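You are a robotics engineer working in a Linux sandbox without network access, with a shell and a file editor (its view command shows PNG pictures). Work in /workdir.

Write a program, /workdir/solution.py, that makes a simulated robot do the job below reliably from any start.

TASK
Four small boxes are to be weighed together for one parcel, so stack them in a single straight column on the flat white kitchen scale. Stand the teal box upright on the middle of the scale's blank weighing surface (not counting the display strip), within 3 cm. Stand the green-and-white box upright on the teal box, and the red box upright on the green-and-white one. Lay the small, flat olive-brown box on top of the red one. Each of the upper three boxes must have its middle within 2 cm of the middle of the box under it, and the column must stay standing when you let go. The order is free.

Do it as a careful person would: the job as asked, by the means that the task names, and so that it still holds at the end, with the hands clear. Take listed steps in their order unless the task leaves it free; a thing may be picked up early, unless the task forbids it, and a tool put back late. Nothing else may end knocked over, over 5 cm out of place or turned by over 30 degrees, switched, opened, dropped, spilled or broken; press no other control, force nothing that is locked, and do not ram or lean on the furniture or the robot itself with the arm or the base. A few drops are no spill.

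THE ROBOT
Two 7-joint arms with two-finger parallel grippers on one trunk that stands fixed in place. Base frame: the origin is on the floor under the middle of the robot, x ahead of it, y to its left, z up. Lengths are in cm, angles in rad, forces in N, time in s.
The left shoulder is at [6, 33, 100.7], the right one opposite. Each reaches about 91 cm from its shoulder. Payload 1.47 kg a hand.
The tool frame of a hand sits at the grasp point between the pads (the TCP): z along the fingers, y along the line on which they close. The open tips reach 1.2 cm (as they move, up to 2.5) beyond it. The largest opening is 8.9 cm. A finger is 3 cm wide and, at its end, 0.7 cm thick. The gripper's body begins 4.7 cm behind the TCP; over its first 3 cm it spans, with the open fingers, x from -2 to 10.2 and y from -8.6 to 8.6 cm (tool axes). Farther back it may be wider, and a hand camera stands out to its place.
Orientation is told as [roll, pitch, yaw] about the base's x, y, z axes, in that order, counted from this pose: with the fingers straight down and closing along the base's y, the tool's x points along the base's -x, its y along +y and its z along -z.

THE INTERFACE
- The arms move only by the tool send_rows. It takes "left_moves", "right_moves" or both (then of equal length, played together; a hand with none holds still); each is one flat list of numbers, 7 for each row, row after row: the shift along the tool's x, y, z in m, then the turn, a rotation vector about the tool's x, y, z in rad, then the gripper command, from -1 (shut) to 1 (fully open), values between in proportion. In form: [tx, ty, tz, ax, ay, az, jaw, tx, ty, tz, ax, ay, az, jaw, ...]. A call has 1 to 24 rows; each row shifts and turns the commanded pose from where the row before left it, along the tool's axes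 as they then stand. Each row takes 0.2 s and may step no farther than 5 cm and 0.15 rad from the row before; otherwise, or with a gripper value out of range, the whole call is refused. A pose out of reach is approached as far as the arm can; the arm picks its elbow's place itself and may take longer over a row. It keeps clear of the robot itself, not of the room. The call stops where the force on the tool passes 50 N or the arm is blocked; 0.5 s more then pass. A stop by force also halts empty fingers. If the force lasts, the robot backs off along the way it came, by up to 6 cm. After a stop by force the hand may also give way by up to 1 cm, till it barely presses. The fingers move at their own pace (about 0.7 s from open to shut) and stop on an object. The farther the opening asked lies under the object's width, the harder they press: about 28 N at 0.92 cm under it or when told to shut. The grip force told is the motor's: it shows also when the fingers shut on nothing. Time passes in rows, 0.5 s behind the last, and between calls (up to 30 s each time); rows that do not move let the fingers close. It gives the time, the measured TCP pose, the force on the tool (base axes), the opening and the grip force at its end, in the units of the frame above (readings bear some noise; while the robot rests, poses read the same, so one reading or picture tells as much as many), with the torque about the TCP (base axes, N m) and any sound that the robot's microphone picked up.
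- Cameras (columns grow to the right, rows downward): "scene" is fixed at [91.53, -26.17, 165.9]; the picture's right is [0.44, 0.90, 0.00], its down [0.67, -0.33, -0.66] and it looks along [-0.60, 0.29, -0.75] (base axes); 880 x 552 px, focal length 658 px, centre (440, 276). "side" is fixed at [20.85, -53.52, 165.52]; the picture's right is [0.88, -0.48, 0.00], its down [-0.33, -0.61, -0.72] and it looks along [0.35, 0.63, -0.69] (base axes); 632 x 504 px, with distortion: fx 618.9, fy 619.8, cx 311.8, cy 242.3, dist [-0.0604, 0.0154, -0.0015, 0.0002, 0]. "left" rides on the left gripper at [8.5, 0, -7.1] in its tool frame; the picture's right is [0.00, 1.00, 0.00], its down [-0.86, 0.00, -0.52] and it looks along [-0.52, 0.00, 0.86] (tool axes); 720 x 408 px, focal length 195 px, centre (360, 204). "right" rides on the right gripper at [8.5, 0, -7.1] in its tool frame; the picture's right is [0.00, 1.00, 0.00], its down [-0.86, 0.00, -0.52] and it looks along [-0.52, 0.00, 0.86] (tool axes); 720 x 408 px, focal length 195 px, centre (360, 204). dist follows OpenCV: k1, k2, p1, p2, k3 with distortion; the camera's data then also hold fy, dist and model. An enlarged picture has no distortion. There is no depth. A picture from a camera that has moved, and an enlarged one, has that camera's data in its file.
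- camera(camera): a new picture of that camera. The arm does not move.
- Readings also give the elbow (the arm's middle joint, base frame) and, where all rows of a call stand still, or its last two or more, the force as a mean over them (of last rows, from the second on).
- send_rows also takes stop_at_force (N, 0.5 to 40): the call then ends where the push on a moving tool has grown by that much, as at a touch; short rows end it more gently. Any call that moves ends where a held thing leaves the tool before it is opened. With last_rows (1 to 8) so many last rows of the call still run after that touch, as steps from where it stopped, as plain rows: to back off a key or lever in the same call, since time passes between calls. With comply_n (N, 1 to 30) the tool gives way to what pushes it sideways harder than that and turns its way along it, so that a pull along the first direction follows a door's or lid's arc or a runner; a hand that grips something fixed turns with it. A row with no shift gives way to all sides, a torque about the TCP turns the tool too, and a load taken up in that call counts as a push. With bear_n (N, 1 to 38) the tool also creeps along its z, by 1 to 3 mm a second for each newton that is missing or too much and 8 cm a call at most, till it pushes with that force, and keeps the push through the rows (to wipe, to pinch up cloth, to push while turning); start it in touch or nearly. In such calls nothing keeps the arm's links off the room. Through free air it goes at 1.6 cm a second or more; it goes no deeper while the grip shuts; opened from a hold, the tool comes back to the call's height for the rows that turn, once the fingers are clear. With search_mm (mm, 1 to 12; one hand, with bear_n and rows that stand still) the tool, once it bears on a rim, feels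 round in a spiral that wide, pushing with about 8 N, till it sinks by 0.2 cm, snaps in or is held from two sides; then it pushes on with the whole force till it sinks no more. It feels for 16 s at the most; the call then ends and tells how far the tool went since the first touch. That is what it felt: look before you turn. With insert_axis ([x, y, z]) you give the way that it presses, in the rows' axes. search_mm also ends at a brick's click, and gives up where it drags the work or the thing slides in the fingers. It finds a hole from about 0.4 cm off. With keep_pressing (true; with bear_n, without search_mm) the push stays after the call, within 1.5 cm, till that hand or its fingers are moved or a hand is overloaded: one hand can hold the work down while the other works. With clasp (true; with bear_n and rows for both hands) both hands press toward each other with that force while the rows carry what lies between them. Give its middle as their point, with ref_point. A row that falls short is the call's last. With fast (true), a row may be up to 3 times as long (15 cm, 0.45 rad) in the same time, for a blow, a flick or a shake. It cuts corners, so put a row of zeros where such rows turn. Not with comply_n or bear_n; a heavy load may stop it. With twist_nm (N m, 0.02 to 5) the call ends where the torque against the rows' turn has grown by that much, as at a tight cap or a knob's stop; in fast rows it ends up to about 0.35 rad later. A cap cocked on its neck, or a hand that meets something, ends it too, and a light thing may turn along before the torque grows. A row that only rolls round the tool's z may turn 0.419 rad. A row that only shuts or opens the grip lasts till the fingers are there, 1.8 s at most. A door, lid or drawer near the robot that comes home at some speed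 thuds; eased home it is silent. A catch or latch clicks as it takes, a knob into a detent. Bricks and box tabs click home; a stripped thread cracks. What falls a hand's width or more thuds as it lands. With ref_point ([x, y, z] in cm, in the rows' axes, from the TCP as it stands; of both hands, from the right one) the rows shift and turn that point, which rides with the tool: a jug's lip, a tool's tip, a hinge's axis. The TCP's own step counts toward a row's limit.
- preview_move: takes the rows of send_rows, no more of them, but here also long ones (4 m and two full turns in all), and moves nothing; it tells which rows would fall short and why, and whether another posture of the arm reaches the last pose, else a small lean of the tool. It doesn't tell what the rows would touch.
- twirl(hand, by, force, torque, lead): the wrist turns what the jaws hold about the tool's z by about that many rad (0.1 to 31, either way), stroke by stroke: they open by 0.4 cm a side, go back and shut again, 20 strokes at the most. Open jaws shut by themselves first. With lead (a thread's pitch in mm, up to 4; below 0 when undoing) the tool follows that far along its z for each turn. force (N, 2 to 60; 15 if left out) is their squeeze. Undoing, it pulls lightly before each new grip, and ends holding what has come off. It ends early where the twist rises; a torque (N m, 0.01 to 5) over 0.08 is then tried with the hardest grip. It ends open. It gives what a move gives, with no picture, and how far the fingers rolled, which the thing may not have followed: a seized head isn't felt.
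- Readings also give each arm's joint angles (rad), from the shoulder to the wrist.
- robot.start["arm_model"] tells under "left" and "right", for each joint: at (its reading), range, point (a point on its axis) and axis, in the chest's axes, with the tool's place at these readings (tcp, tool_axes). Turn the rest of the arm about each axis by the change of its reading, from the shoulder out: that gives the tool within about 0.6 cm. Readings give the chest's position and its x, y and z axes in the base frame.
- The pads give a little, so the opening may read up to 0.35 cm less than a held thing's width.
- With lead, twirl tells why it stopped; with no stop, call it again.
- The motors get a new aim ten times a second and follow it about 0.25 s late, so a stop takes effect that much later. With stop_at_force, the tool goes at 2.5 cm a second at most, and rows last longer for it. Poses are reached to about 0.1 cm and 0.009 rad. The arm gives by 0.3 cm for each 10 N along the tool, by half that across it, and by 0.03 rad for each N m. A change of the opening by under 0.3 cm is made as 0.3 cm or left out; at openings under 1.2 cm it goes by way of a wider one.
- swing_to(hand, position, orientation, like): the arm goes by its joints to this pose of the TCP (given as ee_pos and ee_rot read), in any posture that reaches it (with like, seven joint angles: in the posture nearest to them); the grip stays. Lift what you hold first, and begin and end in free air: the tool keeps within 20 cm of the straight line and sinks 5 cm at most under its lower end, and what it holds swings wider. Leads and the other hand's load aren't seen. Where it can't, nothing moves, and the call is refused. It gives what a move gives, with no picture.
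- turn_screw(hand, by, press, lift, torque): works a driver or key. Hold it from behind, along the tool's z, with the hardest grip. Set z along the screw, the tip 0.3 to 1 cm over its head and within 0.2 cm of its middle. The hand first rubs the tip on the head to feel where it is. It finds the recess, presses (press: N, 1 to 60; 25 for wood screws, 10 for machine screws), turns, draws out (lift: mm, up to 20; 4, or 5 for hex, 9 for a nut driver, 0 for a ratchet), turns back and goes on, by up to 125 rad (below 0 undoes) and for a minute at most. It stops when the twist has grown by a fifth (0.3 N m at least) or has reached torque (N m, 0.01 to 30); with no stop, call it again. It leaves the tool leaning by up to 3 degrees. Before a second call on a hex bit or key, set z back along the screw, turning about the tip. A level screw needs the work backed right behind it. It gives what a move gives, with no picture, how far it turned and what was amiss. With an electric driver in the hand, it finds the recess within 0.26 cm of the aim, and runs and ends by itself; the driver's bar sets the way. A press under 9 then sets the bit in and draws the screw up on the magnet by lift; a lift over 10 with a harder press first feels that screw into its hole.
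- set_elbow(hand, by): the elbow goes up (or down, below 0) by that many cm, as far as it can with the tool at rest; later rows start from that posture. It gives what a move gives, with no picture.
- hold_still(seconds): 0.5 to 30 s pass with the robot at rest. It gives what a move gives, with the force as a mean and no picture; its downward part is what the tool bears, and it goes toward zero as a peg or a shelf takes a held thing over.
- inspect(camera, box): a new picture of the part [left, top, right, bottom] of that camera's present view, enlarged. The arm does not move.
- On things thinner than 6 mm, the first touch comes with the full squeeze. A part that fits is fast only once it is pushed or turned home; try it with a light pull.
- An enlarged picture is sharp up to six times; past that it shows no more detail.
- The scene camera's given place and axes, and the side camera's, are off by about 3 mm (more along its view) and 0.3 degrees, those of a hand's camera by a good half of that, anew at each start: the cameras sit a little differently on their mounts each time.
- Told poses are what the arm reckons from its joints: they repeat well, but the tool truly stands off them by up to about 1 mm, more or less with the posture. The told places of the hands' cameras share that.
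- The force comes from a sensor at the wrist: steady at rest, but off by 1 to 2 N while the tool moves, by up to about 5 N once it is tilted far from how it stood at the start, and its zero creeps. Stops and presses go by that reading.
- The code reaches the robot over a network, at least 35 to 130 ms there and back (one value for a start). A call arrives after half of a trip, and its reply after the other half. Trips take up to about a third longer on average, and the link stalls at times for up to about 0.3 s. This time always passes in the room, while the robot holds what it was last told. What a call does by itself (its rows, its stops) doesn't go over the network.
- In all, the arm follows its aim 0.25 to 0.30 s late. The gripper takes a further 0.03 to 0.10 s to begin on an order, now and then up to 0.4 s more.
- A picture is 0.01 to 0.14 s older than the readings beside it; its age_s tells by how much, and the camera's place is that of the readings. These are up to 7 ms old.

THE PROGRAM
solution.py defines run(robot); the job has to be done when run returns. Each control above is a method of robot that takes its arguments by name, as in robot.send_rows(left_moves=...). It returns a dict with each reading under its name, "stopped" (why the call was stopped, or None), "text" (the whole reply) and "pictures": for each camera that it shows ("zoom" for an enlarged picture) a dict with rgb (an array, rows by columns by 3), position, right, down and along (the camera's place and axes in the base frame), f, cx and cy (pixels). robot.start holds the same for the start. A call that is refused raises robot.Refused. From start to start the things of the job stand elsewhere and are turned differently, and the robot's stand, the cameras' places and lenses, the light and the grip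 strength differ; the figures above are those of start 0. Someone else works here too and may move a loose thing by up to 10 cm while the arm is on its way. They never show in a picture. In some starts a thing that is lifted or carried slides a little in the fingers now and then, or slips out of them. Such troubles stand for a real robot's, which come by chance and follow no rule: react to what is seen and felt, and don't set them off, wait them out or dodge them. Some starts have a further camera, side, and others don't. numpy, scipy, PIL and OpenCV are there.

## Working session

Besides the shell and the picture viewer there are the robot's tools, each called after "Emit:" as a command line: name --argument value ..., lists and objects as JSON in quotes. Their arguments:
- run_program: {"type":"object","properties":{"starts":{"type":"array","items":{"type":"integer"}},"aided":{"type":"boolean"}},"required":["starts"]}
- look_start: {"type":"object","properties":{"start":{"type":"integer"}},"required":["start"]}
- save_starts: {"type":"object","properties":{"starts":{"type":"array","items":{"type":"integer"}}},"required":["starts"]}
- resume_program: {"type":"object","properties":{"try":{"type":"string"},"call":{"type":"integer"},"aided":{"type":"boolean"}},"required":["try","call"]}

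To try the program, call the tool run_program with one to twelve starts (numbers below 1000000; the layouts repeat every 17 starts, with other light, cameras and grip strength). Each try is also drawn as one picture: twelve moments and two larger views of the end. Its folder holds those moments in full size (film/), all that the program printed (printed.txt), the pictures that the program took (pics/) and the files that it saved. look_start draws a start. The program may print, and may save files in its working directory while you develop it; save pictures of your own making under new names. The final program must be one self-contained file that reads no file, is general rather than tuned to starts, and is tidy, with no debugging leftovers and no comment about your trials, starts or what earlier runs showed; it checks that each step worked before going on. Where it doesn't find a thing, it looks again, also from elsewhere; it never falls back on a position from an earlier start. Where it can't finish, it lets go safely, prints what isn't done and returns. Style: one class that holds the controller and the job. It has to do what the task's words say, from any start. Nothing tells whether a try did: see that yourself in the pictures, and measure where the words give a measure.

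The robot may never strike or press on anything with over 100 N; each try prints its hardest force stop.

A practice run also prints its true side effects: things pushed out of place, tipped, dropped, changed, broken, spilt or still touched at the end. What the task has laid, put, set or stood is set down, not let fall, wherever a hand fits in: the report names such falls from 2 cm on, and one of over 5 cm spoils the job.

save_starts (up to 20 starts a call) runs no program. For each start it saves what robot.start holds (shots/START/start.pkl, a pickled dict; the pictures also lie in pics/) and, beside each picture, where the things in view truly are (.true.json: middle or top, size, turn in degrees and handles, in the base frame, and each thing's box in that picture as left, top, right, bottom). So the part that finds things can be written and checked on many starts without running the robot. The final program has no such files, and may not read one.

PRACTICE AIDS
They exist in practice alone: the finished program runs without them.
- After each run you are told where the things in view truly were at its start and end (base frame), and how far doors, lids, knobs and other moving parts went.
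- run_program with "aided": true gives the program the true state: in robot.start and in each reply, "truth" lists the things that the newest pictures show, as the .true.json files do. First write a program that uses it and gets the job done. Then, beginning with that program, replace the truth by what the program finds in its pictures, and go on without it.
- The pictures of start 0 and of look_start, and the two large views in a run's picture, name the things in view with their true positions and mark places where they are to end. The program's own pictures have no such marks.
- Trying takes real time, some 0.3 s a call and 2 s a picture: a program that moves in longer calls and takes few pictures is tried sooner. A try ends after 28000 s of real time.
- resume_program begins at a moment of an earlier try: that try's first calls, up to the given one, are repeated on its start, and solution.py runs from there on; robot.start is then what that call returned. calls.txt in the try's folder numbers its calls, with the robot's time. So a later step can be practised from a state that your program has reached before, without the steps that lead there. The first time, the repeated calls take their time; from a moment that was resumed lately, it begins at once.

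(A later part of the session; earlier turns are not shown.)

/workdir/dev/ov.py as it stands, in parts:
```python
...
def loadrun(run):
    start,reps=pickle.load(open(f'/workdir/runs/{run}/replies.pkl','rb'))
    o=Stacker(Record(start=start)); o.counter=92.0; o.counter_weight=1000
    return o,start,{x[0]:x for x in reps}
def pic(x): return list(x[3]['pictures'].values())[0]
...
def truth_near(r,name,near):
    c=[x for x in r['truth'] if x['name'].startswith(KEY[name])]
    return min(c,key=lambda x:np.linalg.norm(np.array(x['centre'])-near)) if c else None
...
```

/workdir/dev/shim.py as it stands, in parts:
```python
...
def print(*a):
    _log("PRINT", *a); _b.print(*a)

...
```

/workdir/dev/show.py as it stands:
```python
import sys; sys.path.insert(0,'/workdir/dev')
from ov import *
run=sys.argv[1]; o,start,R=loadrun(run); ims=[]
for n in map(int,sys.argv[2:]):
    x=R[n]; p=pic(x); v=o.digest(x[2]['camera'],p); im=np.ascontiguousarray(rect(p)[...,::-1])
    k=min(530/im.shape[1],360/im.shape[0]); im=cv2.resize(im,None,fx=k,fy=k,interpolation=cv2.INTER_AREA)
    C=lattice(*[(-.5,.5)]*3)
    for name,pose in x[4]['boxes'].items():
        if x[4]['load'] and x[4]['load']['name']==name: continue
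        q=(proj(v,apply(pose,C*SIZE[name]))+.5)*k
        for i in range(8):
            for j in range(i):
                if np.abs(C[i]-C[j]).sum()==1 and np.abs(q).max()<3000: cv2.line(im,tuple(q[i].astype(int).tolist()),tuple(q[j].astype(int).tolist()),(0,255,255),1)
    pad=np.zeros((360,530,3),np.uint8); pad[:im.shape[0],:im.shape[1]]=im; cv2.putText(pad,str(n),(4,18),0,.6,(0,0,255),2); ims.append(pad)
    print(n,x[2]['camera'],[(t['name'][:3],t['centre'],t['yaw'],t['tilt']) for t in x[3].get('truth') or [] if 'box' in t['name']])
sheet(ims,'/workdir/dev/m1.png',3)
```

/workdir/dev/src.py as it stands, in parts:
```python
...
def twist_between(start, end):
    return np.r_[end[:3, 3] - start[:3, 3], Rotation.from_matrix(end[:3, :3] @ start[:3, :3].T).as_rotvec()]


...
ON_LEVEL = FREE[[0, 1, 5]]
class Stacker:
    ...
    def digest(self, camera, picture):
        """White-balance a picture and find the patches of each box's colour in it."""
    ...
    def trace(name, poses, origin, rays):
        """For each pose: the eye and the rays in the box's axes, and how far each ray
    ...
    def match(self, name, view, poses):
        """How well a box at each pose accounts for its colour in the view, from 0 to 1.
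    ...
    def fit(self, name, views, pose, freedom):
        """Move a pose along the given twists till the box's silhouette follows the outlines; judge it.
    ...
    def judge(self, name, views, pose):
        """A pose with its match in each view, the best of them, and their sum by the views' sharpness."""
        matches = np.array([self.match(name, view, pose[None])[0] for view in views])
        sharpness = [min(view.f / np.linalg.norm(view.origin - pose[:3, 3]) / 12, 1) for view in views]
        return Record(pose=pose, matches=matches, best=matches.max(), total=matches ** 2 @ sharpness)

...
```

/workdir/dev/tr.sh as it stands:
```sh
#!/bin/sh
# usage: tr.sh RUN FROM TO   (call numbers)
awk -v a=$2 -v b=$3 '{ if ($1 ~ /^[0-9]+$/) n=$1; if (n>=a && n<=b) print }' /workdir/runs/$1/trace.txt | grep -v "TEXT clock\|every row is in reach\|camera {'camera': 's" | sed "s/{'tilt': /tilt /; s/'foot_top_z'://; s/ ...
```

```bash
cd /workdir && ls runs | tail -20; ls runs/012_start204; cat dev/ov.py; sh dev/tr.sh 012_start204 80 260 220 | head -230
```

```text
010_start0
010_start1
010_start2
010_start3
010_start4
010_start5
011_start10
011_start11
011_start5
011_start7
011_start8
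011_start9
012_start200
012_start201
012_start202
012_start203
012_start204
012_start205
012_start206
012_start207
calls.txt
film
film.png
pics
printed.txt
replies.pkl
solution.py
trace.txt
import pickle,sys,importlib,numpy as np,cv2
sys.path.insert(0,'/workdir/dev')
import src
from src import *
np.set_printoptions(precision=2,suppress=True,linewidth=200)
def loadrun(run):
    start,reps=pickle.load(open(f'/workdir/runs/{run}/replies.pkl','rb'))
    o=Stacker(Record(start=start)); o.counter=92.0; o.counter_weight=1000
    return o,start,{x[0]:x for x in reps}
def pic(x): return list(x[3]['pictures'].values())[0]
def rect(p):
    rgb=p['rgb']
    if p.get('dist') is not None:
        f,cx,cy=p['f'],p['cx'],p['cy']
        rgb=cv2.undistort(rgb,np.array([[f,0,cx-.5],[0,p.get('fy',f),cy-.5],[0,0,1]]),np.asarray(p['dist'],float),None,np.array([[f,0,cx-.5],[0,f,cy-.5],[0,0,1]]))
    return rgb
def proj(v,P):
    l=(np.asarray(P)-v.origin)@v.axes.T; return v.f*l[...,:2]/np.maximum(l[...,2:],1e-3)+v.centre-0.5
def crop(p,v,name,poses,centre,size=360,span=9,mask=True):
    c=proj(v,centre); d=((centre-v.origin)@v.axes[2]); k=size/2/(span*v.f/max(d,5))
    M=np.array([[k,0,size/2-k*c[0]],[0,k,size/2-k*c[1]]])
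    im=cv2.warpAffine(np.ascontiguousarray(rect(p)[...,::-1]),M,(size,size),flags=cv2.INTER_CUBIC)
    if mask:
        for pa in v.patches[name]:
            for q in proj(v,v.origin+pa.outline*10)@M[:,:2].T+M[:,2]:
                if (abs(q)<2000).all(): cv2.circle(im,tuple(int(round(a)) for a in q),1,(255,0,255),-1)
    for pose,col in poses:
        C=lattice(*[(-.5,.5)]*3); q=proj(v,apply(pose,C*SIZE[name]))@M[:,:2].T+M[:,2]
        for i in range(8):
            for j in range(i):
                if np.abs(C[i]-C[j]).sum()==1: cv2.line(im,tuple(np.clip(q[i],-3e3,3e3).round().astype(int).tolist()),tuple(np.clip(q[j],-3e3,3e3).round().astype(int).tolist()),col,1,cv2.LINE_AA)
        t=proj(v,apply(pose,[0,0,SIZE[name][2]/2]))@M[:,:2].T+M[:,2]; cv2.circle(im,tuple(np.clip(t,-3e3,3e3).round().astype(int).tolist()),4,col,1)
    return im
def sheet(ims,out,cols=4):
    ims=list(ims)
    while len(ims)%cols: ims.append(np.zeros_like(ims[0]))
    cv2.imwrite(out,np.vstack([np.hstack(ims[i:i+cols]) for i in range(0,len(ims),cols)]))
KEY={'teal':'jar','green':'jelly','red':'jelly','olive':'tooth'}
def truth_near(r,name,near):
    c=[x for x in r['truth'] if x['name'].startswith(KEY[name])]
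    return min(c,key=lambda x:np.linalg.norm(np.array(x['centre'])-near)) if c else None
def tpose(x): return make_pose(turn(Z,np.radians(x['yaw'])),x['centre'])

def cam(p):
    return 'left' if p['rgb'].shape[0]==408 else 'scene'
def dig(o,p): return o.digest(cam(p),p)
def yaw(p): return np.degrees(np.arctan2(p[1,0],p[0,0]))
81 right 14 {} t=131.2 [ 54.09 -15.15 111.9 ] [-0.   -0.01 -3.14] [-0.3 -0.2 -0.2] 8.88 0.2 q[0.2 0.2 0.1] sag-0  
82 camera {'camera': 'right'} t=None
  SEEN counter 91.66 scale [ 50. -19.] unseen  unsettled {'green', 'red', 'teal'} built 2
  EXAMINED counter 91.66 scale [ 50. -19.] unseen  unsettled  built 2
     teal [ 49.23 -19.69  97.21] up[0. 0. 1.] yaw-178  WRONG true [50.4, -19.1, 97.5] yaw -180.0 tilt 0
     green [ 49.69 -19.21 104.46] up[0. 0. 1.] yaw180
     red [ 50.08 -15.27  96.96] up[0. 0. 1.] yaw-1
  MOVE green right lean 0 w 3.0 d 5.0 open 5.6 rel 5.6 cost 1.3 counter [52.   -2.   95.16] up[0. 0. 1.] yaw180 cpu 5.5
84 right 1 {} t=144.5 [ 54.08 -15.15 111.89] [-0.   -0.01  3.14] [-0.4 -0.2 -0.1] 5.61 0.1 q[0.2 0.2 0.1] sag-0  
86 right 4 {} t=146.2 [ 49.73 -19.29 112.36] [-0.   -0.01  3.14] [-0.2 -0.5 -0.5] 5.61 0.0 q[ 0.2 -0.   0.1] sag0  
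87 camera {'camera': 'right'} t=None
  SEEN counter 91.66 scale [ 50.   -18.67] unseen  unsettled  built 2
90 right 2 {} t=149.3 [ 49.74 -19.11 112.4 ] [-0.   -0.01  3.14] [-0.3 -0.4 -0.1] 5.61 0.1 q[ 0.2 -0.   0.1] sag0  
91 right 18 {F: 4.0} t=153.5 [ 49.7  -19.12 105.57] [-0.   -0.01  3.14] [-0.3 -0.5  0. ] 5.61 0.1 q[ 0.2 -0.1  0.1] sag0  
92 camera {'camera': 'right'} t=None
PRINT Leaving the green box for another look: it is not between the fingers.
93 right 8 {} t=155.8 [ 49.78 -19.12 111.07] [-0.   -0.01  3.14] [-0.1 -0.2 -0.3] 5.61 0.1 q[ 0.2 -0.1  0.1] sag0  
94 right 3 {} t=156.9 [ 49.77 -19.12 112.52] [-0.   -0.01  3.14] [-0.1 -0.2 -0.5] 5.61 0.1 q[ 0.2 -0.   0.1] sag-0  
95 camera {'camera': 'right'} t=None
  SEEN counter 91.70 scale [ 50.   -18.67] unseen  unsettled {'green'} built 2
     teal [ 49.23 -19.69  97.25] up[0. 0. 1.] yaw-178  WRONG true [50.4, -19.1, 97.5] yaw -180.0 tilt 0
     green [ 49.68 -19.08 104.5 ] up[0. 0. 1.] yaw-180
     red [ 50.08 -15.27  97.  ] up[0. 0. 1.] yaw-1
     olive [48.82  9.24 92.95] up[0. 0. 1.] yaw90
  EXAMINE [ 49.68 -19.08 104.5 ]
99 right 16 {} t=163.0 [ 31.99 -72.01 105.9 ] [-0.   -0.   -2.55] [-0.2 -0.3 -0.3] 5.61 0.0 q[-0.2 -0.  -0.7] sag-0  
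100 inspect {'camera': 'scene', 'box': [223, 232, 721, 544]} t=None
101 inspect {'camera': 'side', 'box': [15, 113, 342, 375]} t=None
102 right 1 {} t=164.5 [ 32.02 -71.99 105.89] [-0.   -0.   -2.55] [-0.1 -0.1 -0.3] 8.88 0.0 q[-0.2 -0.  -0.7] sag-0  
104 right 17 {} t=168.8 [ 52.72 -19.04 116.42] [ 0.01 -0.    3.14] [-0.2 -0.3 -0.2] 8.88 0.1 q[0.2 0.1 0.1] sag0  
105 camera {'camera': 'right'} t=None
107 right 14 {} t=172.6 [ 49.74 -16.13 116.43] [-0.01 -0.   -1.57] [-0.4 -0.5 -0.3] 8.88 0.0 q[0.2 0.  0.2] sag0  
108 camera {'camera': 'right'} t=None
  SEEN counter 91.70 scale [ 50. -19.] unseen  unsettled {'green'} built 2
  EXAMINED counter 91.70 scale [ 50. -19.] unseen  unsettled  built 2
     green [ 49.76 -19.18 104.5 ] up[0. 0. 1.] yaw-180
  MOVE green right lean 24 w 3.0 d 5.0 open 5.6 rel 5.6 cost 1.8 counter [52.  -2.  95.2] up[0. 0. 1.] yaw-180 cpu 5.0
110 right 1 {} t=182.3 [ 49.75 -16.15 116.43] [-0.01 -0.   -1.57] [-0.3 -0.3 -0.2] 5.61 0.1 q[0.2 0.  0.2] sag-0  
112 right 14 {} t=185.8 [ 49.24 -19.25 112.85] [ 0.    0.41 -3.14] [-0.4 -0.3  0. ] 5.61 0.1 q[ 0.  -0.4  0.3] sag0  
113 camera {'camera': 'right'} t=None
  SEEN counter 91.70 scale [ 50.   -18.67] unseen  unsettled  built 2
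116 right 2 {} t=188.7 [ 49.28 -19.1  112.85] [ 0.    0.41 -3.13] [-0.5 -0.3 -0.2] 5.61 0.1 q[ 0.  -0.4  0.3] sag0  
117 right 17 {F: 4.0} t=192.7 [ 49.27 -19.12 106.12] [ 0.    0.41 -3.13] [-0.6 -0.5 -0.2] 5.61 0.1 q[ 0.  -0.4  0.3] sag0  
118 camera {'camera': 'right'} t=None
119 right 1 {} t=194.5 [ 49.27 -19.13 106.15] [ 0.    0.41 -3.13] [-0.6 -0.4  0. ] 2.91 25.9 q[ 0.  -0.4  0.3] sag0  
120 right 6 {} t=196.3 [ 49.3  -19.11 111.58] [ 0.    0.41 -3.13] [-0.4 -0.2 -1.2] 2.91 25.7 q[ 0.  -0.4  0.3] sag0  
122 right 13 {} t=199.7 [ 51.51  -1.97 104.59] [-0.01  0.41 -3.14] [-0.7 -0.4 -1.3] 2.91 26.6 q[ 0.1 -0.   0.6] sag-0  
123 camera {'camera': 'right'} t=None
  SEEN counter 91.69 scale [ 50.   -18.67] unseen  unsettled  built 1
     teal [ 49.23 -19.69  97.24] up[0. 0. 1.] yaw-178  WRONG true [50.4, -19.1, 97.5] yaw -180.0 tilt 0
     red [ 50.08 -15.27  96.99] up[0. 0. 1.] yaw-1
     olive [48.82  9.24 92.94] up[0. 0. 1.] yaw90
126 right 2 {} t=202.0 [ 51.5   -2.02 104.56] [-0.01  0.41 -3.14] [-0.6 -0.7 -1.3] 2.91 26.1 q[ 0.1 -0.   0.6] sag0  
127 right 6 {F: 4.0} t=203.8 [ 51.44  -2.01 102.04] [-0.    0.41 -3.14] [-0.6 -0.4 -1. ] 2.91 26.0 q[0.1 0.  0.6] sag0  
128 right 24 {F: 2.5} t=209.1 [51.49 -2.02 98.43] [-0.    0.41 -3.14] [-0.5 -0.4 -1.2] 2.91 26.4 q[0.1 0.1 0.6] sag0  
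129 right 23 {F: 2.5} t=212.3 [51.46 -1.95 96.86] [-0.    0.41 -3.14] [-1.1 -0.4  0.2] 2.91 25.7 q[0.1 0.1 0.6] sag-0 STOP stopped in row 13 (right hand): the force on the tool changed by as much as was asked; the comman
130 right 1 {} t=213.3 [51.46 -1.96 96.85] [-0.    0.41 -3.14] [-0.6 -0.5 -0.2] 5.55 0.0 q[0.1 0.1 0.6] sag-0  
131 right 7 {} t=215.3 [ 51.43  -1.97 103.25] [-0.    0.41 -3.14] [-0.8 -0.2 -0.5] 5.55 0.1 q[0.1 0.  0.6] sag-0  
132 camera {'camera': 'right'} t=None
  SEEN counter 91.69 scale [ 50.   -18.67] unseen  unsettled  built 1
     green [52.04 -1.94 95.19] up[ 0. -0.  1.] yaw-180
  MOVE teal right lean 12 w 7.5 d 4.5 open 8.9 rel 8.9 cost 5.0 counter [42.   -4.   95.44] up[0. 0. 1.] yaw152 cpu 8.6
136 right 1 {} t=227.0 [ 51.43  -1.98 103.23] [-0.    0.41 -3.14] [-0.8 -0.2 -0.4] 8.85 0.0 q[0.1 0.  0.6] sag-0  
138 right 14 {} t=230.6 [ 49.15 -19.95 105.18] [-0.01  0.21 -1.53] [ 0.   0.  -0.8] 8.85 0.1 q[ 0.  -0.1  0.1] sag0  
139 camera {'camera': 'right'} t=None
  MOVED teal
  SEEN counter 91.69 scale [ 50. -19.] unseen  unsettled {'teal'} built 1
     teal [ 50.22 -19.18  97.24] up[0. 0. 1.] yaw1
PRINT The teal box or the column is not as it was last seen; planning again.
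142 camera {'camera': 'right'} t=None
  SEEN counter 91.69 scale [ 50. -19.] unseen  unsettled {'teal'} built 1
  EXAMINE [ 50.22 -19.18  97.24]
146 right 15 {} t=237.8 [ 31.74 -71.98 105.99] [ 0.   -0.   -2.55] [-0.5 -0.2 -0.2] 8.85 0.0 q[-0.5 -0.  -0.5] sag0  
147 inspect {'camera': 'scene', 'box': [242, 262, 704, 552]} t=None
148 inspect {'camera': 'side', 'box': [27, 161, 338, 409]} t=None
150 right 16 {} t=242.1 [ 53.12 -19.19 109.1 ] [ 0.   -0.    3.14] [-0.4 -0.1 -0.5] 8.85 0.0 q[-0.   0.1  0.3] sag0  
151 camera {'camera': 'right'} t=None
153 right 14 {} t=245.8 [ 50.1  -16.29 109.11] [ 0.   -0.   -1.57] [-0.3 -0.1 -0.5] 8.85 0.1 q[-0.  -0.   0.4] sag-0  
154 camera {'camera': 'right'} t=None
  SEEN counter 91.69 scale [ 50. -19.] unseen  unsettled {'teal'} built 1
  EXAMINED counter 91.69 scale [ 50. -19.] unseen  unsettled  built 1
     teal [ 50.07 -19.05  97.24] up[0. 0. 1.] yaw-180
  MOVE teal right lean 0 w 7.5 d 4.1 open 8.9 rel 8.9 cost 5.8 counter [42.   -4.   95.44] up[0. 0. 1.] yaw-120 cpu 8.1
157 right 24 {} t=262.4 [ 49.94 -19.02 104.94] [0.   0.01 1.62] [-0.7  0.7 -0.2] 8.85 0.0 q[-0.1 -0.1  0.4] sag-0  
158 right 1 {} t=263.2 [ 49.98 -19.12 104.92] [0.   0.   1.57] [-0.3  0.  -0.5] 8.85 0.1 q[-0.1 -0.1  0.4] sag-0  
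159 camera {'camera': 'right'} t=None
  SEEN counter 91.69 scale [ 50.   -18.67] unseen  unsettled  built 1
162 right 3 {} t=266.3 [ 50.22 -18.8  104.96] [0.   0.   1.58] [-0.6 -0.3 -0.5] 8.85 0.1 q[-0.1 -0.1  0.4] sag0  
163 right 17 {F: 4.0} t=270.2 [ 50.27 -18.79  98.53] [0.   0.   1.58] [-0.4 -0.1 -0.2] 8.85 0.0 q[-0.1 -0.   0.4] sag0  
164 camera {'camera': 'right'} t=None
PRINT Leaving the teal box for another look: it is not between the fingers.
165 right 7 {} t=272.3 [ 50.25 -18.8  103.16] [0.   0.   1.58] [-0.1 -0.1 -0.5] 8.85 0.1 q[-0.1 -0.   0.4] sag0  
166 right 4 {} t=273.7 [ 50.24 -18.77 104.93] [0.   0.   1.58] [-0.3  0.1 -0.4] 8.85 0.0 q[-0.1 -0.1  0.4] sag0  
167 camera {'camera': 'right'} t=None
  SEEN counter 91.66 scale [ 50.   -18.67] unseen  unsettled {'teal'} built 1
     teal [ 50.34 -18.72  97.21] up[0. 0. 1.] yaw-179
     green [52.04 -1.94 95.16] up[ 0. -0.  1.] yaw-180
     red [ 50.08 -15.27  96.96] up[0. 0. 1.] yaw-1
     olive [48.82  9.24 92.91] up[0. 0. 1.] yaw90
  EXAMINE [ 50.34 -18.72  97.21]
171 right 19 {} t=280.1 [ 31.76 -72.02 105.97] [ 0.    0.   -2.55] [-0.3 -0.2 -0.5] 8.85 0.0 q[-0.4 -0.1 -0.6] sag0  
172 inspect {'camera': 'scene', 'box': [245, 263, 705, 552]} t=None
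173 inspect {'camera': 'side', 'box': [28, 162, 341, 411]} t=None
175 right 16 {} t=284.4 [ 53.28 -18.68 109.05] [0.01 0.   3.14] [-0.4 -0.2 -0.5] 8.85 0.1 q[0.1 0.1 0.2] sag-0  
176 camera {'camera': 'right'} t=None
178 right 14 {} t=288.1 [ 50.33 -15.8  109.06] [ 0.   -0.01 -1.57] [-0.4 -0.3 -0.7] 8.85 0.0 q[ 0.1 -0.   0.3] sag0  
179 camera {'camera': 'right'} t=None
  SEEN counter 91.66 scale [ 50. -19.] unseen  unsettled {'teal'} built 1
  EXAMINED counter 91.66 scale [ 50. -19.] unseen  unsettled  built 1
     teal [ 50.08 -19.05  97.21] up[0. 0. 1.] yaw-180
  MOVE teal right lean 32 w 7.5 d 5.5 open 8.9 rel 8.9 cost 6.5 counter [42.   -4.   95.41] up[0. 0. 1.] yaw60 cpu 8.0
182 right 6 {} t=301.0 [ 50.08 -19.55 105.5 ] [ 0.    0.56 -1.57] [-0.4  0.4 -0.2] 8.85 0.0 q[-0.  -0.1  0. ] sag-0  
183 camera {'camera': 'right'} t=None
  SEEN counter 91.66 scale [ 50. -19.] unseen  unsettled  built 1
186 right 2 {} t=303.8 [ 50.17 -19.43 105.48] [ 0.    0.56 -1.56] [-0.4  0.1 -0.5] 8.85 0.1 q[-0.  -0.1  0. ] sag-0  
187 right 20 {F: 4.0} t=308.4 [ 50.18 -19.43  97.68] [ 0.    0.56 -1.56] [-0.2  0.2 -0.2] 8.85 0.2 q[ 0.  -0.1  0.1] sag-0  
188 camera {'camera': 'right'} t=None
189 right 1 {} t=309.9 [ 50.24 -19.48  97.95] [ 0.    0.56 -1.55] [-0.1 -0.6  2.6] 7.35 20.5 q[-0.  -0.1  0.1] sag-0  
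190 right 11 {} t=312.7 [ 50.22 -19.46 110.61] [-0.01  0.56 -1.56] [-0.6  0.2 -1.2] 7.35 17.4 q[-0.  -0.1  0. ] sag-0  
192 right 18 {} t=317.2 [ 41.63  -3.75 107.6 ] [0.01 0.56 2.63] [-0.9 -0.2 -1.2] 7.35 16.4 q[-0.7 -0.9  1.2] sag9  
193 set_elbow right 0 {'hand': 'right', 'by': 9.054027521939844} t=318.8 [ 41.66  -3.78 107.61] [0.01 0.56 2.63] [-0.7 -0.1 -1.3] 7.35 16.6 q[-0.  -0.3  0.8] sag1  
194 camera {'camera': 'right'} t=None
  SEEN counter 91.63 scale [ 50. -19.] unseen  unsettled  built 0
     green [52.04 -1.94 95.13] up[ 0. -0.  1.] yaw-180
     red [ 50.08 -15.27  96.93] up[0. 0. 1.] yaw-1
     olive [48.82  9.24 92.88] up[0. 0. 1.] yaw90
197 right 2 {} t=321.2 [ 41.64  -3.78 107.63] [0.01 0.56 2.63] [-0.6 -0.1 -1.2] 7.35 17.0 q[-0.  -0.3  0.9] sag1  
198 right 13 {F: 4.0} t=324.4 [ 41.74  -3.77 101.67] [0.01 0.56 2.63] [-0.7  0.  -0.8] 7.35 16.9 q[-0.  -0.2  0.9] sag0  
199 right 24 {F: 2.5} t=329.7 [41.71 -3.82 97.98] [0.01 0.56 2.63] [-0.8 -0.3 -1.3] 7.35 17.3 q[-0.  -0.2  0.9] sag0  
200 right 24 {F: 2.5} t=333.2 [41.76 -3.77 96.15] [0.   0.56 2.63] [-0.7 -0.4 -0.1] 7.35 16.7 q[-0.  -0.1  0.9] sag0 STOP stopped in row 15 (right hand): the force on the tool changed by as much as was asked; the command
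201 right 1 {} t=334.2 [41.76 -3.77 96.15] [0.   0.56 2.63] [-0.6 -0.2 -0.3] 8.88 0.0 q[-0.  -0.1  0.9] sag0  
202 right 7 {} t=336.4 [ 41.69  -3.76 103.47] [0.   0.56 2.62] [-0.7  0.1 -0.1] 8.88 0.0 q[-0.  -0.2  0.9] sag0  
203 camera {'camera': 'right'} t=None
  SEEN counter 91.63 scale [ 50. -19.] unseen  unsettled  built 0
     teal [42.09 -3.96 95.38] up[-0. -0.  1.] yaw60
  MOVE red right lean 12 w 3.0 d 4.9 open 5.6 rel 5.6 cost 3.8 counter [62.   -4.   95.13] up[0. 0. 1.] yaw29 cpu 9.9
207 right 1 {} t=349.5 [ 41.69  -3.81 103.4 ] [0.   0.56 2.63] [-0.8 -0.3 -0.4] 5.61 0.0 q[-0.  -0.2  0.9] sag0  
209 right 7 {} t=351.6 [ 49.75 -15.38 104.99] [0.   0.2  3.12] [-0.1 -0.5 -0.5] 5.61 0.1 q[ 0.  -0.2  0.4] sag0  
210 camera {'camera': 'right'} t=None
  SEEN counter 91.63 scale [ 50. -19.] unseen  unsettled  built 0
213 right 2 {} t=354.7 [ 49.59 -15.16 105.04] [0.   0.21 3.12] [-0.6 -0.3 -0.4] 5.61 0.1 q[ 0.  -0.2  0.4] sag0  
214 right 17 {F: 4.0} t=358.9 [ 49.7  -15.21  98.28] [0.   0.21 3.12] [-0.8 -0.1 -0.4] 5.61 0.1 q[ 0.  -0.1  0.4] sag0  
215 camera {'camera': 'right'} t=None
216 right 1 {} t=360.6 [ 49.69 -15.2   98.29] [0.   0.21 3.12] [-1.  -0.5 -0.2] 2.91 25.8 q[ 0.  -0.1  0.4] sag0  
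217 right 6 {} t=362.4 [ 49.67 -15.25 103.95] [0.   0.21 3.12] [-0.5 -0.1 -1.5] 2.91 25.8 q[ 0.  -0.2  0.4] sag0  
219 right 11 {} t=365.4 [ 61.77  -4.21 107.92] [-0.    0.21 -2.65] [-0.5  0.  -1.8] 2.91 26.3 q[0.2 0.4 0.4] sag0  
220 camera {'camera': 'right'} t=None
  SEEN counter 91.63 scale [ 50.   -18.67] unseen  unsettled  built 0
223 right 2 {} t=367.9 [ 61.78  -4.25 107.92] [-0.    0.21 -2.64] [-0.6  0.  -1.1] 2.91 25.6 q[0.2 0.4 0.4] sag0  
224 right 14 {F: 4.0} t=371.2 [ 61.73  -4.25 101.4 ] [-0.    0.2  -2.64] [-0.4 -0.1 -1. ] 2.91 26.0 q[0.1 0.4 0.4] sag0  
225 right 24 {F: 2.5} t=376.6 [61.77 -4.22 97.87] [-0.    0.2  -2.64] [-0.6 -0.4 -1.3] 2.91 26.8 q[0.1 0.4 0.4] sag0  
226 right 23 {F: 2.5} t=379.7 [61.76 -4.26 96.48] [-0.    0.21 -2.64] [-1.  -0.4  0.1] 2.91 25.7 q[0.1 0.4 0.4] sag0 STOP stopped in row 13 (right hand): the force on the tool changed by as much as was asked; the command
227 right 1 {} t=380.7 [61.76 -4.26 96.48] [-0.    0.21 -2.64] [-0.6 -0.2 -0.5] 5.55 0.0 q[0.1 0.4 0.4] sag0  
228 right 7 {} t=382.7 [ 61.77  -4.3  103.13] [-0.    0.21 -2.64] [-0.9  0.3 -0.7] 5.55 0.0 q[0.2 0.4 0.4] sag0  
229 camera {'camera': 'right'} t=None
  SEEN counter 91.63 scale [ 50.   -18.67] unseen  unsettled  built 0
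     red [62.   -4.13 95.13] up[-0. -0.  1.] yaw29
  MOVE teal right lean -0 w 4.0 d 4.9 open 6.6 rel 6.6 cost 0.0 stack [ 50.   -18.67  97.18] up[0. 0. 1.] yaw0 cpu 8.8
233 right 1 {} t=394.3 [ 61.77  -4.3  103.08] [-0.    0.21 -2.64] [-0.5  0.4 -0.6] 6.57 0.0 q[0.2 0.4 0.4] sag0  
235 right 7 {} t=396.6 [ 42.03  -3.94 103.06] [ 0.   -0.   -2.09] [-0.5  0.  -0.5] 6.57 0.0 q[ 0.1 -0.1  0.5] sag0  
236 camera {'camera': 'right'} t=None
  SEEN counter 91.63 scale [ 50. -19.] unseen  unsettled  built 0
239 right 3 {} t=399.9 [ 41.86  -4.21 103.12] [ 0.   0.  -2.1] [-0.5  0.  -0.4] 6.57 0.1 q[ 0.1 -0.1  0.5] sag-0  
240 right 17 {F: 4.0} t=403.9 [41.93 -4.22 96.66] [ 0.   0.  -2.1] [-0.4 -0.1 -0.3] 6.57 0.1 q[ 0.1 -0.   0.5] sag0  
241 camera {'camera': 'right'} t=None
242 right 1 {} t=405.7 [41.93 -4.22 96.67] [-0.   0.  -2.1] [-0.4 -0.1  0.2] 3.93 21.3 q[ 0.1 -0.   0.5] sag0  
243 right 9 {} t=408.1 [ 41.87  -4.25 107.22] [-0.  -0.  -2.1] [-0.5 -0.1 -1.1] 3.93 20.9 q[ 0.1 -0.1  0.5] sag-0  
245 right 12 {} t=411.4 [ 50.02 -18.98 104.29] [ 0.    0.   -3.14] [-0.7  0.3 -1.2] 3.93 20.8 q[-0.  -0.1  0.3] sag-0  
246 camera {'camera': 'right'} t=None
  SEEN counter 91.62 scale [ 50.   -18.67] unseen  unsettled  built 0
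     green [52.04 -1.94 95.12] up[ 0. -0.  1.] yaw-180
     red [62.   -4.13 95.12] up[-0. -0.  1.] yaw29
     olive [48.82  9.24 92.87] up[0. 0. 1.] yaw90
249 right 3 {} t=413.9 [ 49.94 -18.67 104.26] [ 0.    0.   -3.14] [-0.4  0.  -1.2] 3.93 20.7 q[-0.  -0.1  0.3] sag0  
250 right 24 {F: 2.5} t=419.2 [ 50.04 -18.62 100.7 ] [ 0.    0.   -3.14] [-0.5  0.  -1.1] 3.93 20.5 q[-0.  -0.   0.3] sag-0  
251 right 24 {F: 2.5} t=423.2 [ 50.02 -18.61  98.48] [ 0.    0.   -3.14] [-1.  -0.3  0.2] 3.93 20.9 q[-0.  -0.   0.3] sag-0 STOP stopped in row 17 (right hand): the force on the tool changed by as much as was asked; the 
252 right 1 {} t=424.3 [ 50.02 -18.61  98.48] [ 0.    0.   -3.14] [-0.6  0.1 -0.1] 6.63 0.0 q[-0.  -0.   0.3] sag-0  
253 right 7 {} t=426.3 [ 50.01 -18.68 105.1 ] [ 0.    0.   -3.14] [-0.5  0.  -0.7] 6.63 0.1 q[-0.  -0.1  0.3] sag0  
254 camera {'camera': 'right'} t=None
  SEEN counter 91.62 scale [ 50.   -18.67] unseen  unsettled  built 1
     teal [ 50.01 -18.61  97.17] up[0. 0. 1.] yaw0
  MOVE green right lean -0 w 3.0 d 5.0 open 5.6 rel 5.6 cost 0.0 stack [ 50.01 -18.61 104.42] up[ 0. -0.  1.] yaw-180 cpu 0.5
258 right 1 {} t=429.4 [ 50.01 -18.68 105.08] [ 0.    0.   -3.14] [-0.6  0.1 -0.4] 5.64 0.0 q[-0.  -0.1  0.3] sag0  
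260 right 7 {} t=431.6 [ 52.09  -1.95 102.81] [ 0.    0.   -3.14] [-0.5  0.   0. ] 5.64 0.0 q[0.2 0.3 0.5] sag0  
```

```bash
cd /workdir && cat runs/012_start204/printed.txt; sh dev/tr.sh 012_start204 55 80 200; sh dev/tr.sh 012_start204 260 400 190 | grep -v "SEEN\|camera" | head -70
```

```text
The red box has slipped out of the fingers.
Leaving the green box for another look: it is not between the fingers.
The teal box or the column is not as it was last seen; planning again.
Leaving the teal box for another look: it is not between the fingers.
Done: the four boxes stand in one column on the scale.
clock 541.2 calls 337
55 right 12 {} t=94.6 [ 47.21  15.99 102.94] [0.   0.2  3.13] [-0.2 -0.1 -0.5] 5.55 0.0 q[0.6 0.6 0.6] sag1  
56 camera {'camera': 'right'} t=None
  SEEN counter 91.57 scale [ 50.   -18.67] unseen  unsettled  built 2
59 right 2 {} t=97.6 [ 47.13  16.09 102.97] [0.   0.2  3.13] [-0.3 -0.1 -0.2] 5.55 0.0 q[0.6 0.6 0.6] sag1  
60 right 13 {F: 4.0} t=100.9 [47.23 16.11 97.83] [0.   0.2  3.13] [-0.5 -0.3 -0.1] 5.55 0.1 q[0.5 0.6 0.6] sag1  
61 camera {'camera': 'right'} t=None
62 right 1 {} t=102.7 [47.21 16.12 97.83] [0.   0.2  3.13] [0. 0. 0.] 2.91 26.0 q[0.5 0.6 0.6] sag1  
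63 right 7 {} t=104.7 [ 47.24  16.07 105.36] [0.   0.2  3.13] [-0.2 -0.1 -1.5] 2.91 25.9 q[0.6 0.6 0.5] sag1  
64 right 21 {} t=109.8 [ 50.48 -15.14 117.85] [ 0.    0.2  -3.14] [-0.3 -0.4 -1. ] 2.91 26.3 q[ 0.  -0.1  0.3] sag-0  
PRINT forced drop of red 3.3 from the column
65 right 1 {} t=110.8 [ 50.54 -15.12 117.82] [ 0.    0.2  -3.14] [-0.3 -0.1 -0.1] 3.84 0.1 q[ 0.  -0.1  0.3] sag0  
66 hold_still left 0 {'seconds': 0.5} t=111.9 [ 32.01  72.02 105.76] [-0.    0.    2.54] [ 0.1  0.1 -0.2] 8.88 0.0 q[ 0.1 -0.1 -1.1] sag0  
66 hold_still right 0 {'seconds': 0.5} t=111.9 [ 50.54 -15.11 117.8 ] [ 0.    0.2  -3.14] [-0.3 -0.1  0. ] 3.84 0.1 q[ 0.  -0.1  0.3] sag0  
67 right 1 {} t=113.0 [ 50.54 -15.11 117.81] [ 0.    0.2  -3.14] [-0.2  0.   0. ] 2.16 0.1 q[ 0.  -0.1  0.3] sag0  
PRINT The red box has slipped out of the fingers.
68 right 4 {} t=114.5 [ 50.58 -15.12 119.82] [ 0.    0.2  -3.14] [-0.4 -0.2 -0.3] 2.16 0.0 q[ 0.  -0.1  0.4] sag-0  
69 camera {'camera': 'right'} t=None
  SEEN counter 91.66 scale [ 50.   -18.67] unseen  unsettled {'green', 'red', 'teal'} built 2
     teal [ 49.98 -19.09  97.21] up[-0.  0.  1.] yaw0
     green [ 49.89 -19.11 104.46] up[-0. -0.  1.] yaw-180
     red [ 51.07 -15.12  96.96] up[-0. -0.  1.] yaw180  WRONG true [50.2, -15.2, 97.3] yaw -1.0 tilt 0
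     olive [48.82  9.24 92.91] up[0. 0. 1.] yaw90
  EXAMINE [ 51.07 -15.12  96.96]
73 right 18 {} t=121.2 [ 32.03 -72.03 105.79] [-0.   -0.   -2.54] [ 0.1 -0.2 -0.1] 2.16 0.1 q[-0.4 -0.  -0.6] sag-0  
74 inspect {'camera': 'scene', 'box': [263, 251, 710, 531]} t=None
75 inspect {'camera': 'side', 'box': [40, 173, 359, 428]} t=None
76 right 1 {} t=122.8 [ 32.01 -72.03 105.79] [-0.   -0.01 -2.54] [-0.1 -0.1 -0.1] 8.88 0.0 q[-0.4 -0.  -0.6] sag-0  
78 right 18 {} t=127.5 [ 51.18 -12.13 108.8 ] [-0.   -0.   -1.57] [-0.2 -0.3 -0.2] 8.88 0.0 q[0.2 0.1 0.3] sag0  
79 camera {'camera': 'right'} t=None
260 right 7 {} t=431.6 [ 52.09  -1.95 102.81] [ 0.    0.   -3.14] [-0.5  0.   0. ] 5.64 0.0 q[0.2 0.3 0.5] sag0  
264 right 2 {} t=434.3 [ 51.89  -1.97 102.77] [ 0.    0.   -3.14] [-0.5 -0.1 -0.4] 5.64 0.1 q[0.2 0.3 0.5] sag0  
265 right 17 {F: 4.0} t=438.3 [51.92 -2.01 96.13] [ 0.   -0.   -3.14] [-0.3  0.  -0.2] 5.64 0.1 q[0.2 0.3 0.4] sag0  
267 right 1 {} t=440.1 [51.92 -2.02 96.13] [ 0.   -0.   -3.14] [-0.4  0.  -0.3] 2.91 26.6 q[0.2 0.3 0.4] sag0  
268 right 10 {} t=442.6 [ 51.85  -1.92 107.22] [ 0.   -0.   -3.14] [-0.4  0.  -1.2] 2.91 26.3 q[0.2 0.3 0.5] sag0  
270 right 12 {} t=445.8 [ 50.03 -18.65 110.77] [ 0.   -0.   -3.14] [-0.7  0.2 -1.3] 2.91 26.0 q[-0.  -0.   0.3] sag-0  
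     teal [ 50.01 -18.61  97.16] up[0. 0. 1.] yaw0
     red [62.   -4.13 95.11] up[-0. -0.  1.] yaw29
     olive [48.82  9.24 92.86] up[0. 0. 1.] yaw90
274 right 2 {} t=448.1 [ 50.04 -18.61 110.74] [ 0.   -0.   -3.14] [-0.7  0.3 -1.4] 2.91 26.0 q[ 0.  -0.   0.3] sag-0  
275 right 24 {F: 2.5} t=453.5 [ 50.04 -18.61 107.11] [ 0.   -0.   -3.14] [-0.3 -0.2 -1.3] 2.91 25.3 q[ 0.  -0.1  0.3] sag0  
276 right 24 {F: 2.5} t=456.8 [ 50.08 -18.58 105.43] [ 0.    0.   -3.14] [-0.6  0.  -0.7] 2.91 25.8 q[ 0.  -0.1  0.3] sag0 STOP stopped in row 14 (right hand): the force on the tool changed 
277 right 1 {} t=457.8 [ 50.08 -18.58 105.43] [ 0.    0.   -3.14] [-0.4  0.  -0.3] 5.55 0.0 q[ 0.  -0.1  0.3] sag0  
278 right 7 {} t=459.8 [ 50.01 -18.63 112.31] [ 0.   -0.   -3.14] [-0.6 -0.2 -0.4] 5.55 0.1 q[ 0.  -0.   0.3] sag-0  
     green [ 50.02 -18.58 104.41] up[-0.  0.  1.] yaw-180
  MOVE red right lean 12 w 3.0 d 4.9 open 5.6 rel 5.6 cost 0.1 stack [ 50.02 -18.58 111.41] up[ 0. -0.  1.] yaw0 cpu 0.3
284 right 8 {} t=464.9 [ 61.76  -4.44 103.03] [ 0.    0.21 -2.64] [-0.4  0.  -0.2] 5.55 0.0 q[0.2 0.4 0.4] sag0  
288 right 3 {} t=468.3 [ 61.87  -4.28 103.06] [ 0.    0.21 -2.63] [-0.5  0.  -0.3] 5.55 0.1 q[0.2 0.4 0.4] sag0  
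289 right 17 {F: 4.0} t=472.3 [61.84 -4.31 96.4 ] [ 0.    0.21 -2.63] [-0.6 -0.1 -0.4] 5.55 0.1 q[0.2 0.4 0.4] sag0  
291 right 1 {} t=473.7 [61.85 -4.31 96.39] [ 0.    0.2  -2.63] [-0.2 -0.2 -0.2] 2.91 19.2 q[0.2 0.4 0.4] sag0  
292 right 7 {} t=475.7 [ 61.85  -4.27 103.87] [ 0.    0.21 -2.63] [-0.6  0.1 -1.6] 2.91 19.1 q[0.2 0.4 0.4] sag0  
294 right 15 {} t=479.4 [ 49.69 -18.67 117.76] [-0.    0.2   3.14] [-0.6  0.  -1.4] 2.91 19.0 q[ 0.  -0.2  0.3] sag0  
     teal [ 50.01 -18.61  97.18] up[0. 0. 1.] yaw0
     green [ 50.02 -18.58 104.43] up[-0.  0.  1.] yaw-180
     olive [48.82  9.24 92.88] up[0. 0. 1.] yaw90
298 right 2 {} t=481.8 [ 49.72 -18.62 117.78] [-0.    0.2   3.14] [-0.7  0.  -1.2] 2.91 19.5 q[ 0.  -0.2  0.3] sag0  
299 right 24 {F: 2.5} t=487.2 [ 49.75 -18.63 114.19] [-0.    0.2   3.14] [-0.6  0.  -0.9] 2.91 19.6 q[ 0.  -0.2  0.3] sag0  
300 right 24 {F: 2.5} t=490.3 [ 49.73 -18.66 112.7 ] [-0.    0.2   3.14] [-0.9 -0.2 -0.3] 2.91 19.9 q[ 0.  -0.2  0.3] sag0 STOP stopped in row 13 (right hand): the force on the tool changed 
301 right 1 {} t=491.3 [ 49.73 -18.66 112.7 ] [-0.    0.2   3.14] [-0.5  0.  -0.3] 5.55 0.0 q[ 0.  -0.2  0.3] sag0  
302 right 7 {} t=493.3 [ 49.66 -18.63 119.5 ] [-0.    0.2   3.14] [-0.7 -0.1 -0.3] 5.55 0.1 q[ 0.  -0.2  0.3] sag0  
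     red [ 50.07 -18.66 111.43] up[ 0. -0.  1.] yaw-0
307 right 17 {} t=499.6 [ 31.98 -72.05 105.74] [ 0.    0.   -2.54] [-0.5 -0.8 -0.3] 5.55 0.1 q[-0.3 -0.  -0.7] sag-0  
  MOVE olive left lean 40 w 4.5 d 1.9 open 7.1 rel 7.1 cost 2.3 stack [ 50.07 -18.66 116.18] up[ 0. -0.  1.] yaw180 cpu 1.1
309 left 1 {} t=501.3 [ 32.03  72.   105.74] [-0.    0.    2.54] [-0.3  0.2 -0.1] 7.08 0.1 q[ 0.1 -0.1 -1.1] sag0  
311 left 17 {} t=505.6 [ 48.9   11.1  101.32] [-0.    0.69  1.58] [-0.7  0.4  0.3] 7.08 0.1 q[ 1.  -0.1 -0.7] sag0  
315 left 2 {} t=508.2 [ 48.94  10.99 101.33] [-0.    0.69  1.58] [-0.7  0.3  0.1] 7.08 0.1 q[ 1.  -0.1 -0.7] sag0  
316 left 16 {F: 4.0} t=512.0 [49.01 10.97 95.08] [-0.    0.69  1.57] [-0.6  0.3  0.2] 7.08 0.0 q[ 1.  -0.  -0.7] sag-0  
318 left 1 {} t=513.8 [49.02 10.96 95.12] [-0.    0.69  1.57] [-0.5  0.4  0.3] 4.41 20.6 q[ 1.  -0.  -0.7] sag-0  
319 left 7 {} t=515.8 [ 48.97  10.98 102.7 ] [-0.    0.69  1.57] [-0.6  0.2 -0.3] 4.41 21.0 q[ 0.9 -0.2 -0.7] sag0  
321 left 23 {} t=521.4 [ 48.26 -18.66 121.1 ] [-0.    0.7   3.14] [-0.6 -0.2 -1.2] 4.41 20.3 q[ 1.1  0.5 -0. ] sag0  
     teal [ 50.01 -18.61  97.19] up[0. 0. 1.] yaw0
     green [ 50.02 -18.58 104.44] up[-0.  0.  1.] yaw-180
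     red [ 50.07 -18.66 111.44] up[ 0. -0.  1.] yaw-0
325 left 2 {} t=523.5 [ 48.27 -18.64 121.08] [-0.    0.7   3.14] [-0.6 -0.1 -1.5] 4.41 21.1 q[ 1.1  0.5 -0. ] sag0  
326 left 24 {F: 2.5} t=528.5 [ 48.3 -18.7 118.4] [-0.    0.7   3.14] [-0.9 -0.1  0.1] 4.41 20.7 q[ 1.1  0.4 -0. ] sag-0 STOP stopped in row 22 (left hand): the force on the tool changed by a
327 left 1 {} t=529.4 [ 48.3  -18.7  118.39] [-0.    0.7   3.14] [-0.8 -0.1 -1.1] 7.11 0.0 q[ 1.1  0.4 -0. ] sag-0  
328 left 5 {} t=531.0 [ 48.32 -18.66 121.85] [-0.    0.69  3.14] [-0.6 -0.1 -1.1] 7.11 0.0 q[ 1.1  0.5 -0. ] sag0  
     olive [ 50.15 -18.7  116.19] up[0. 0. 1.] yaw180
333 left 24 {} t=538.8 [ 32.86  69.62 102.21] [0.   0.02 2.56] [ 0.   0.4 -0.2] 7.11 0.0 q[ 0.8 -0.9 -1.2] sag10  
334 left 2 {} t=539.7 [ 31.85  71.96 105.76] [-0.    0.    2.54] [-0.4  0.2 -0.5] 7.11 0.2 q[ 0.8 -0.8 -1.2] sag9  
335 set_elbow left 0 {'hand': 'left', 'by': 8.574943808956462} t=541.2 [ 31.82  71.99 105.78] [ 0.   -0.    2.54] [-0.4  0.3 -0.3] 7.11 0.0 q[ 0.4 -0.2 -1.3] sag0  
PRINT Done: the four boxes stand in one column on the scale.
```

```bash
cd /workdir && python3 dev/show.py 012_start204 92 118 164 188 215 241
```

```text
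92 right [('jar', [50.4, -19.1, 97.5], -180.0, 0), ('jel', [49.9, -19.1, 104.8], -180.0, 0), ('jel', [50.2, -15.2, 97.3], -1.0, 0), ('too', [49.0, 9.1, 93.2], -90.0, 0)]
118 right [('jar', [50.4, -19.1, 97.5], -180.0, 0), ('jel', [49.9, -19.1, 104.8], -180.0, 0), ('jel', [50.2, -15.2, 97.3], -1.0, 0), ('too', [49.0, 9.1, 93.2], -90.0, 0)]
164 right [('jar', [50.4, -19.1, 97.5], -180.0, 0), ('jel', [52.1, -2.0, 95.5], -180.0, 0), ('jel', [50.2, -15.2, 97.3], -1.0, 0), ('too', [49.0, 9.1, 93.2], -90.0, 0)]
188 right [('jar', [50.4, -19.1, 97.5], -180.0, 0), ('jel', [52.1, -2.0, 95.5], -180.0, 0), ('jel', [50.2, -15.2, 97.3], -1.0, 0), ('too', [49.0, 9.1, 93.2], -90.0, 0)]
215 right [('jar', [42.2, -4.0, 95.7], 60.0, 0), ('jel', [52.1, -2.0, 95.5], -180.0, 0), ('jel', [50.2, -15.2, 97.3], -1.0, 0), ('too', [49.0, 9.1, 93.2], -90.0, 0)]
241 right [('jar', [42.2, -4.0, 95.7], 60.0, 0), ('jel', [52.1, -2.0, 95.5], -180.0, 0), ('jel', [62.3, -4.0, 95.5], 29.0, 0), ('too', [49.0, 9.1, 93.2], -90.0, 0)]
```

View /workdir/dev/m1.png

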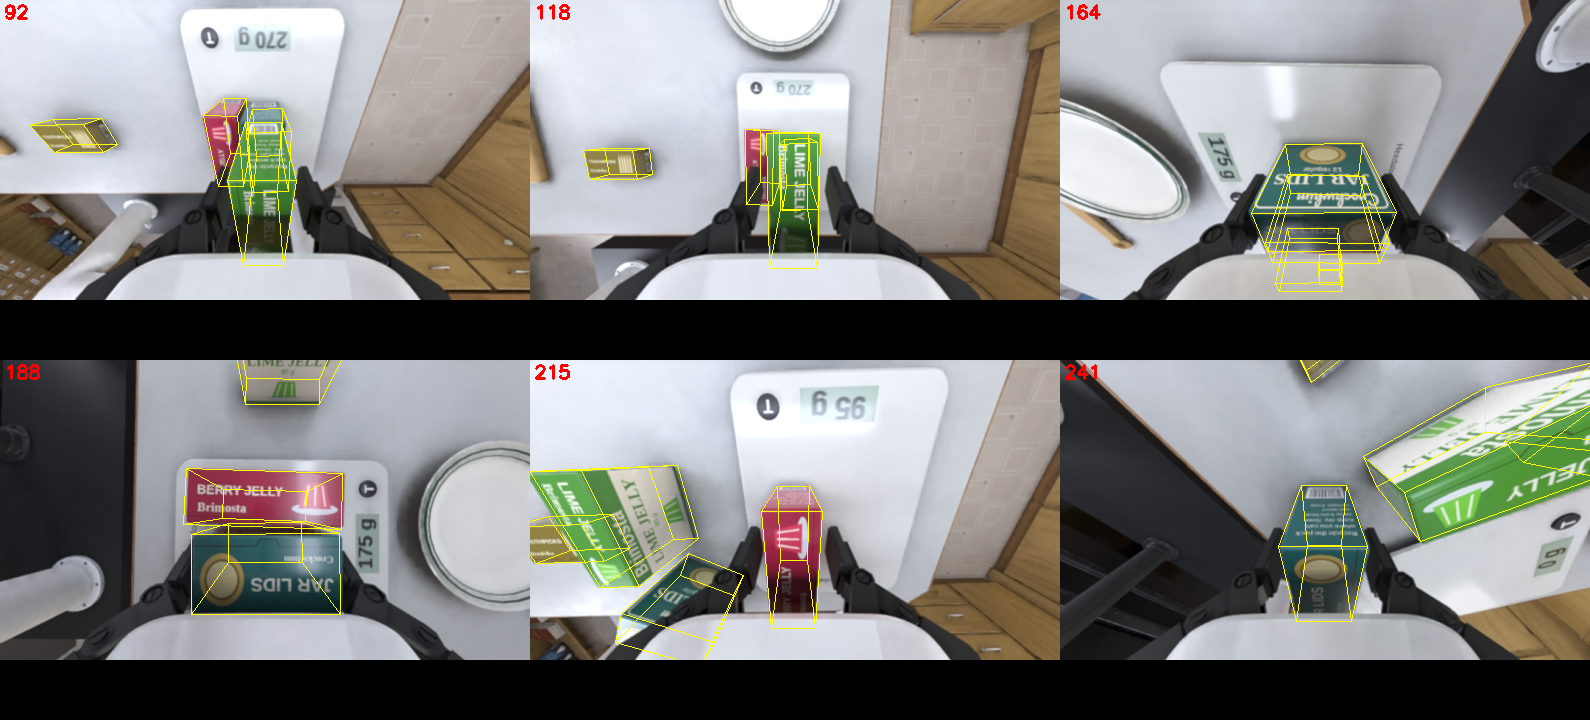

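```bash
cd /workdir && cat > dev/t_btw.py <<'EOF'
import sys,glob,re; sys.path.insert(0,'/workdir/dev')
from ov import *
rows=[]
for d in sorted(glob.glob('/workdir/runs/01[012]_*'))+sorted(glob.glob('/workdir/runs/009_*')):
    run=d.split('/')[-1]
    try: o,start,R=loadrun(run)
    except Exception as e: continue
    lines=open(d+'/trace.txt').read().split('\n'); name=None; prev=''
    for l in lines:
        if l.startswith('  MOVE ') and 'none' not in l: name=l.split()[1]; lean=l.split()[4]
        m=re.match(r'(\d+) camera',l)
        if m and "'stop_at_force': 4.0" in prev and int(m[1]) in R:
            n=int(m[1]); st=R[n][4]
            if st['load']: prev=l; continue
            o.boxes=dict(st['boxes']); o.scale=st['scale']; o.counter=st['counter']; o.load=None
            v=o.digest(R[n][2]['camera'],pic(R[n])); k=o.boxes[name]
            f=o.fit(name,[v],k,ON_LEVEL); kk=o.judge(name,[v],k); tw=twist_between(k,f.pose)
            t=truth_near(R[n][3],name,k[:3,3]) if R[n][3].get('truth') else None
            e=np.linalg.norm(t['centre']-k[:3,3]) if t else -1
            rows.append((f.best,'%s %d %s lean %s fit %.2f kept %.2f shift %.2f turn %.2f true-err %.2f'%(run,n,name,lean,f.best,kk.best,np.linalg.norm(tw[:3]),np.linalg.norm(tw[3:]),e),np.linalg.norm(tw[:3])))
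        if re.match(r'\d+ ',l): prev=l
print(len(rows))
for r in sorted(rows)[:14]: print(r[1])
print()
for r in sorted(rows,key=lambda r:-r[2])[:10]: print(r[1])
EOF
time python3 dev/t_btw.py
```

```text
Traceback (most recent call last):
  File "/workdir/dev/t_btw.py", line 15, in <module>
    o.boxes=dict(st['boxes']); o.scale=st['scale']; o.counter=st['counter']; o.load=None
                                       ~~^^^^^^^^^
KeyError: 'scale'

real	0m6.176s
user	0m4.895s
sys	0m1.432s
```

```bash
cd /workdir && sed -i "s/o.scale=st\['scale'\]; o.counter=st\['counter'\]/o.scale=st.get('scale'); o.counter=st.get('counter',92)/" dev/t_btw.py && time python3 dev/t_btw.py
```

```text
Traceback (most recent call last):
  File "/workdir/dev/t_btw.py", line 16, in <module>
    v=o.digest(R[n][2]['camera'],pic(R[n])); k=o.boxes[name]
                                               ~~~~~~~^^^^^^
KeyError: None

real	0m5.445s
user	0m4.962s
sys	0m0.780s
```

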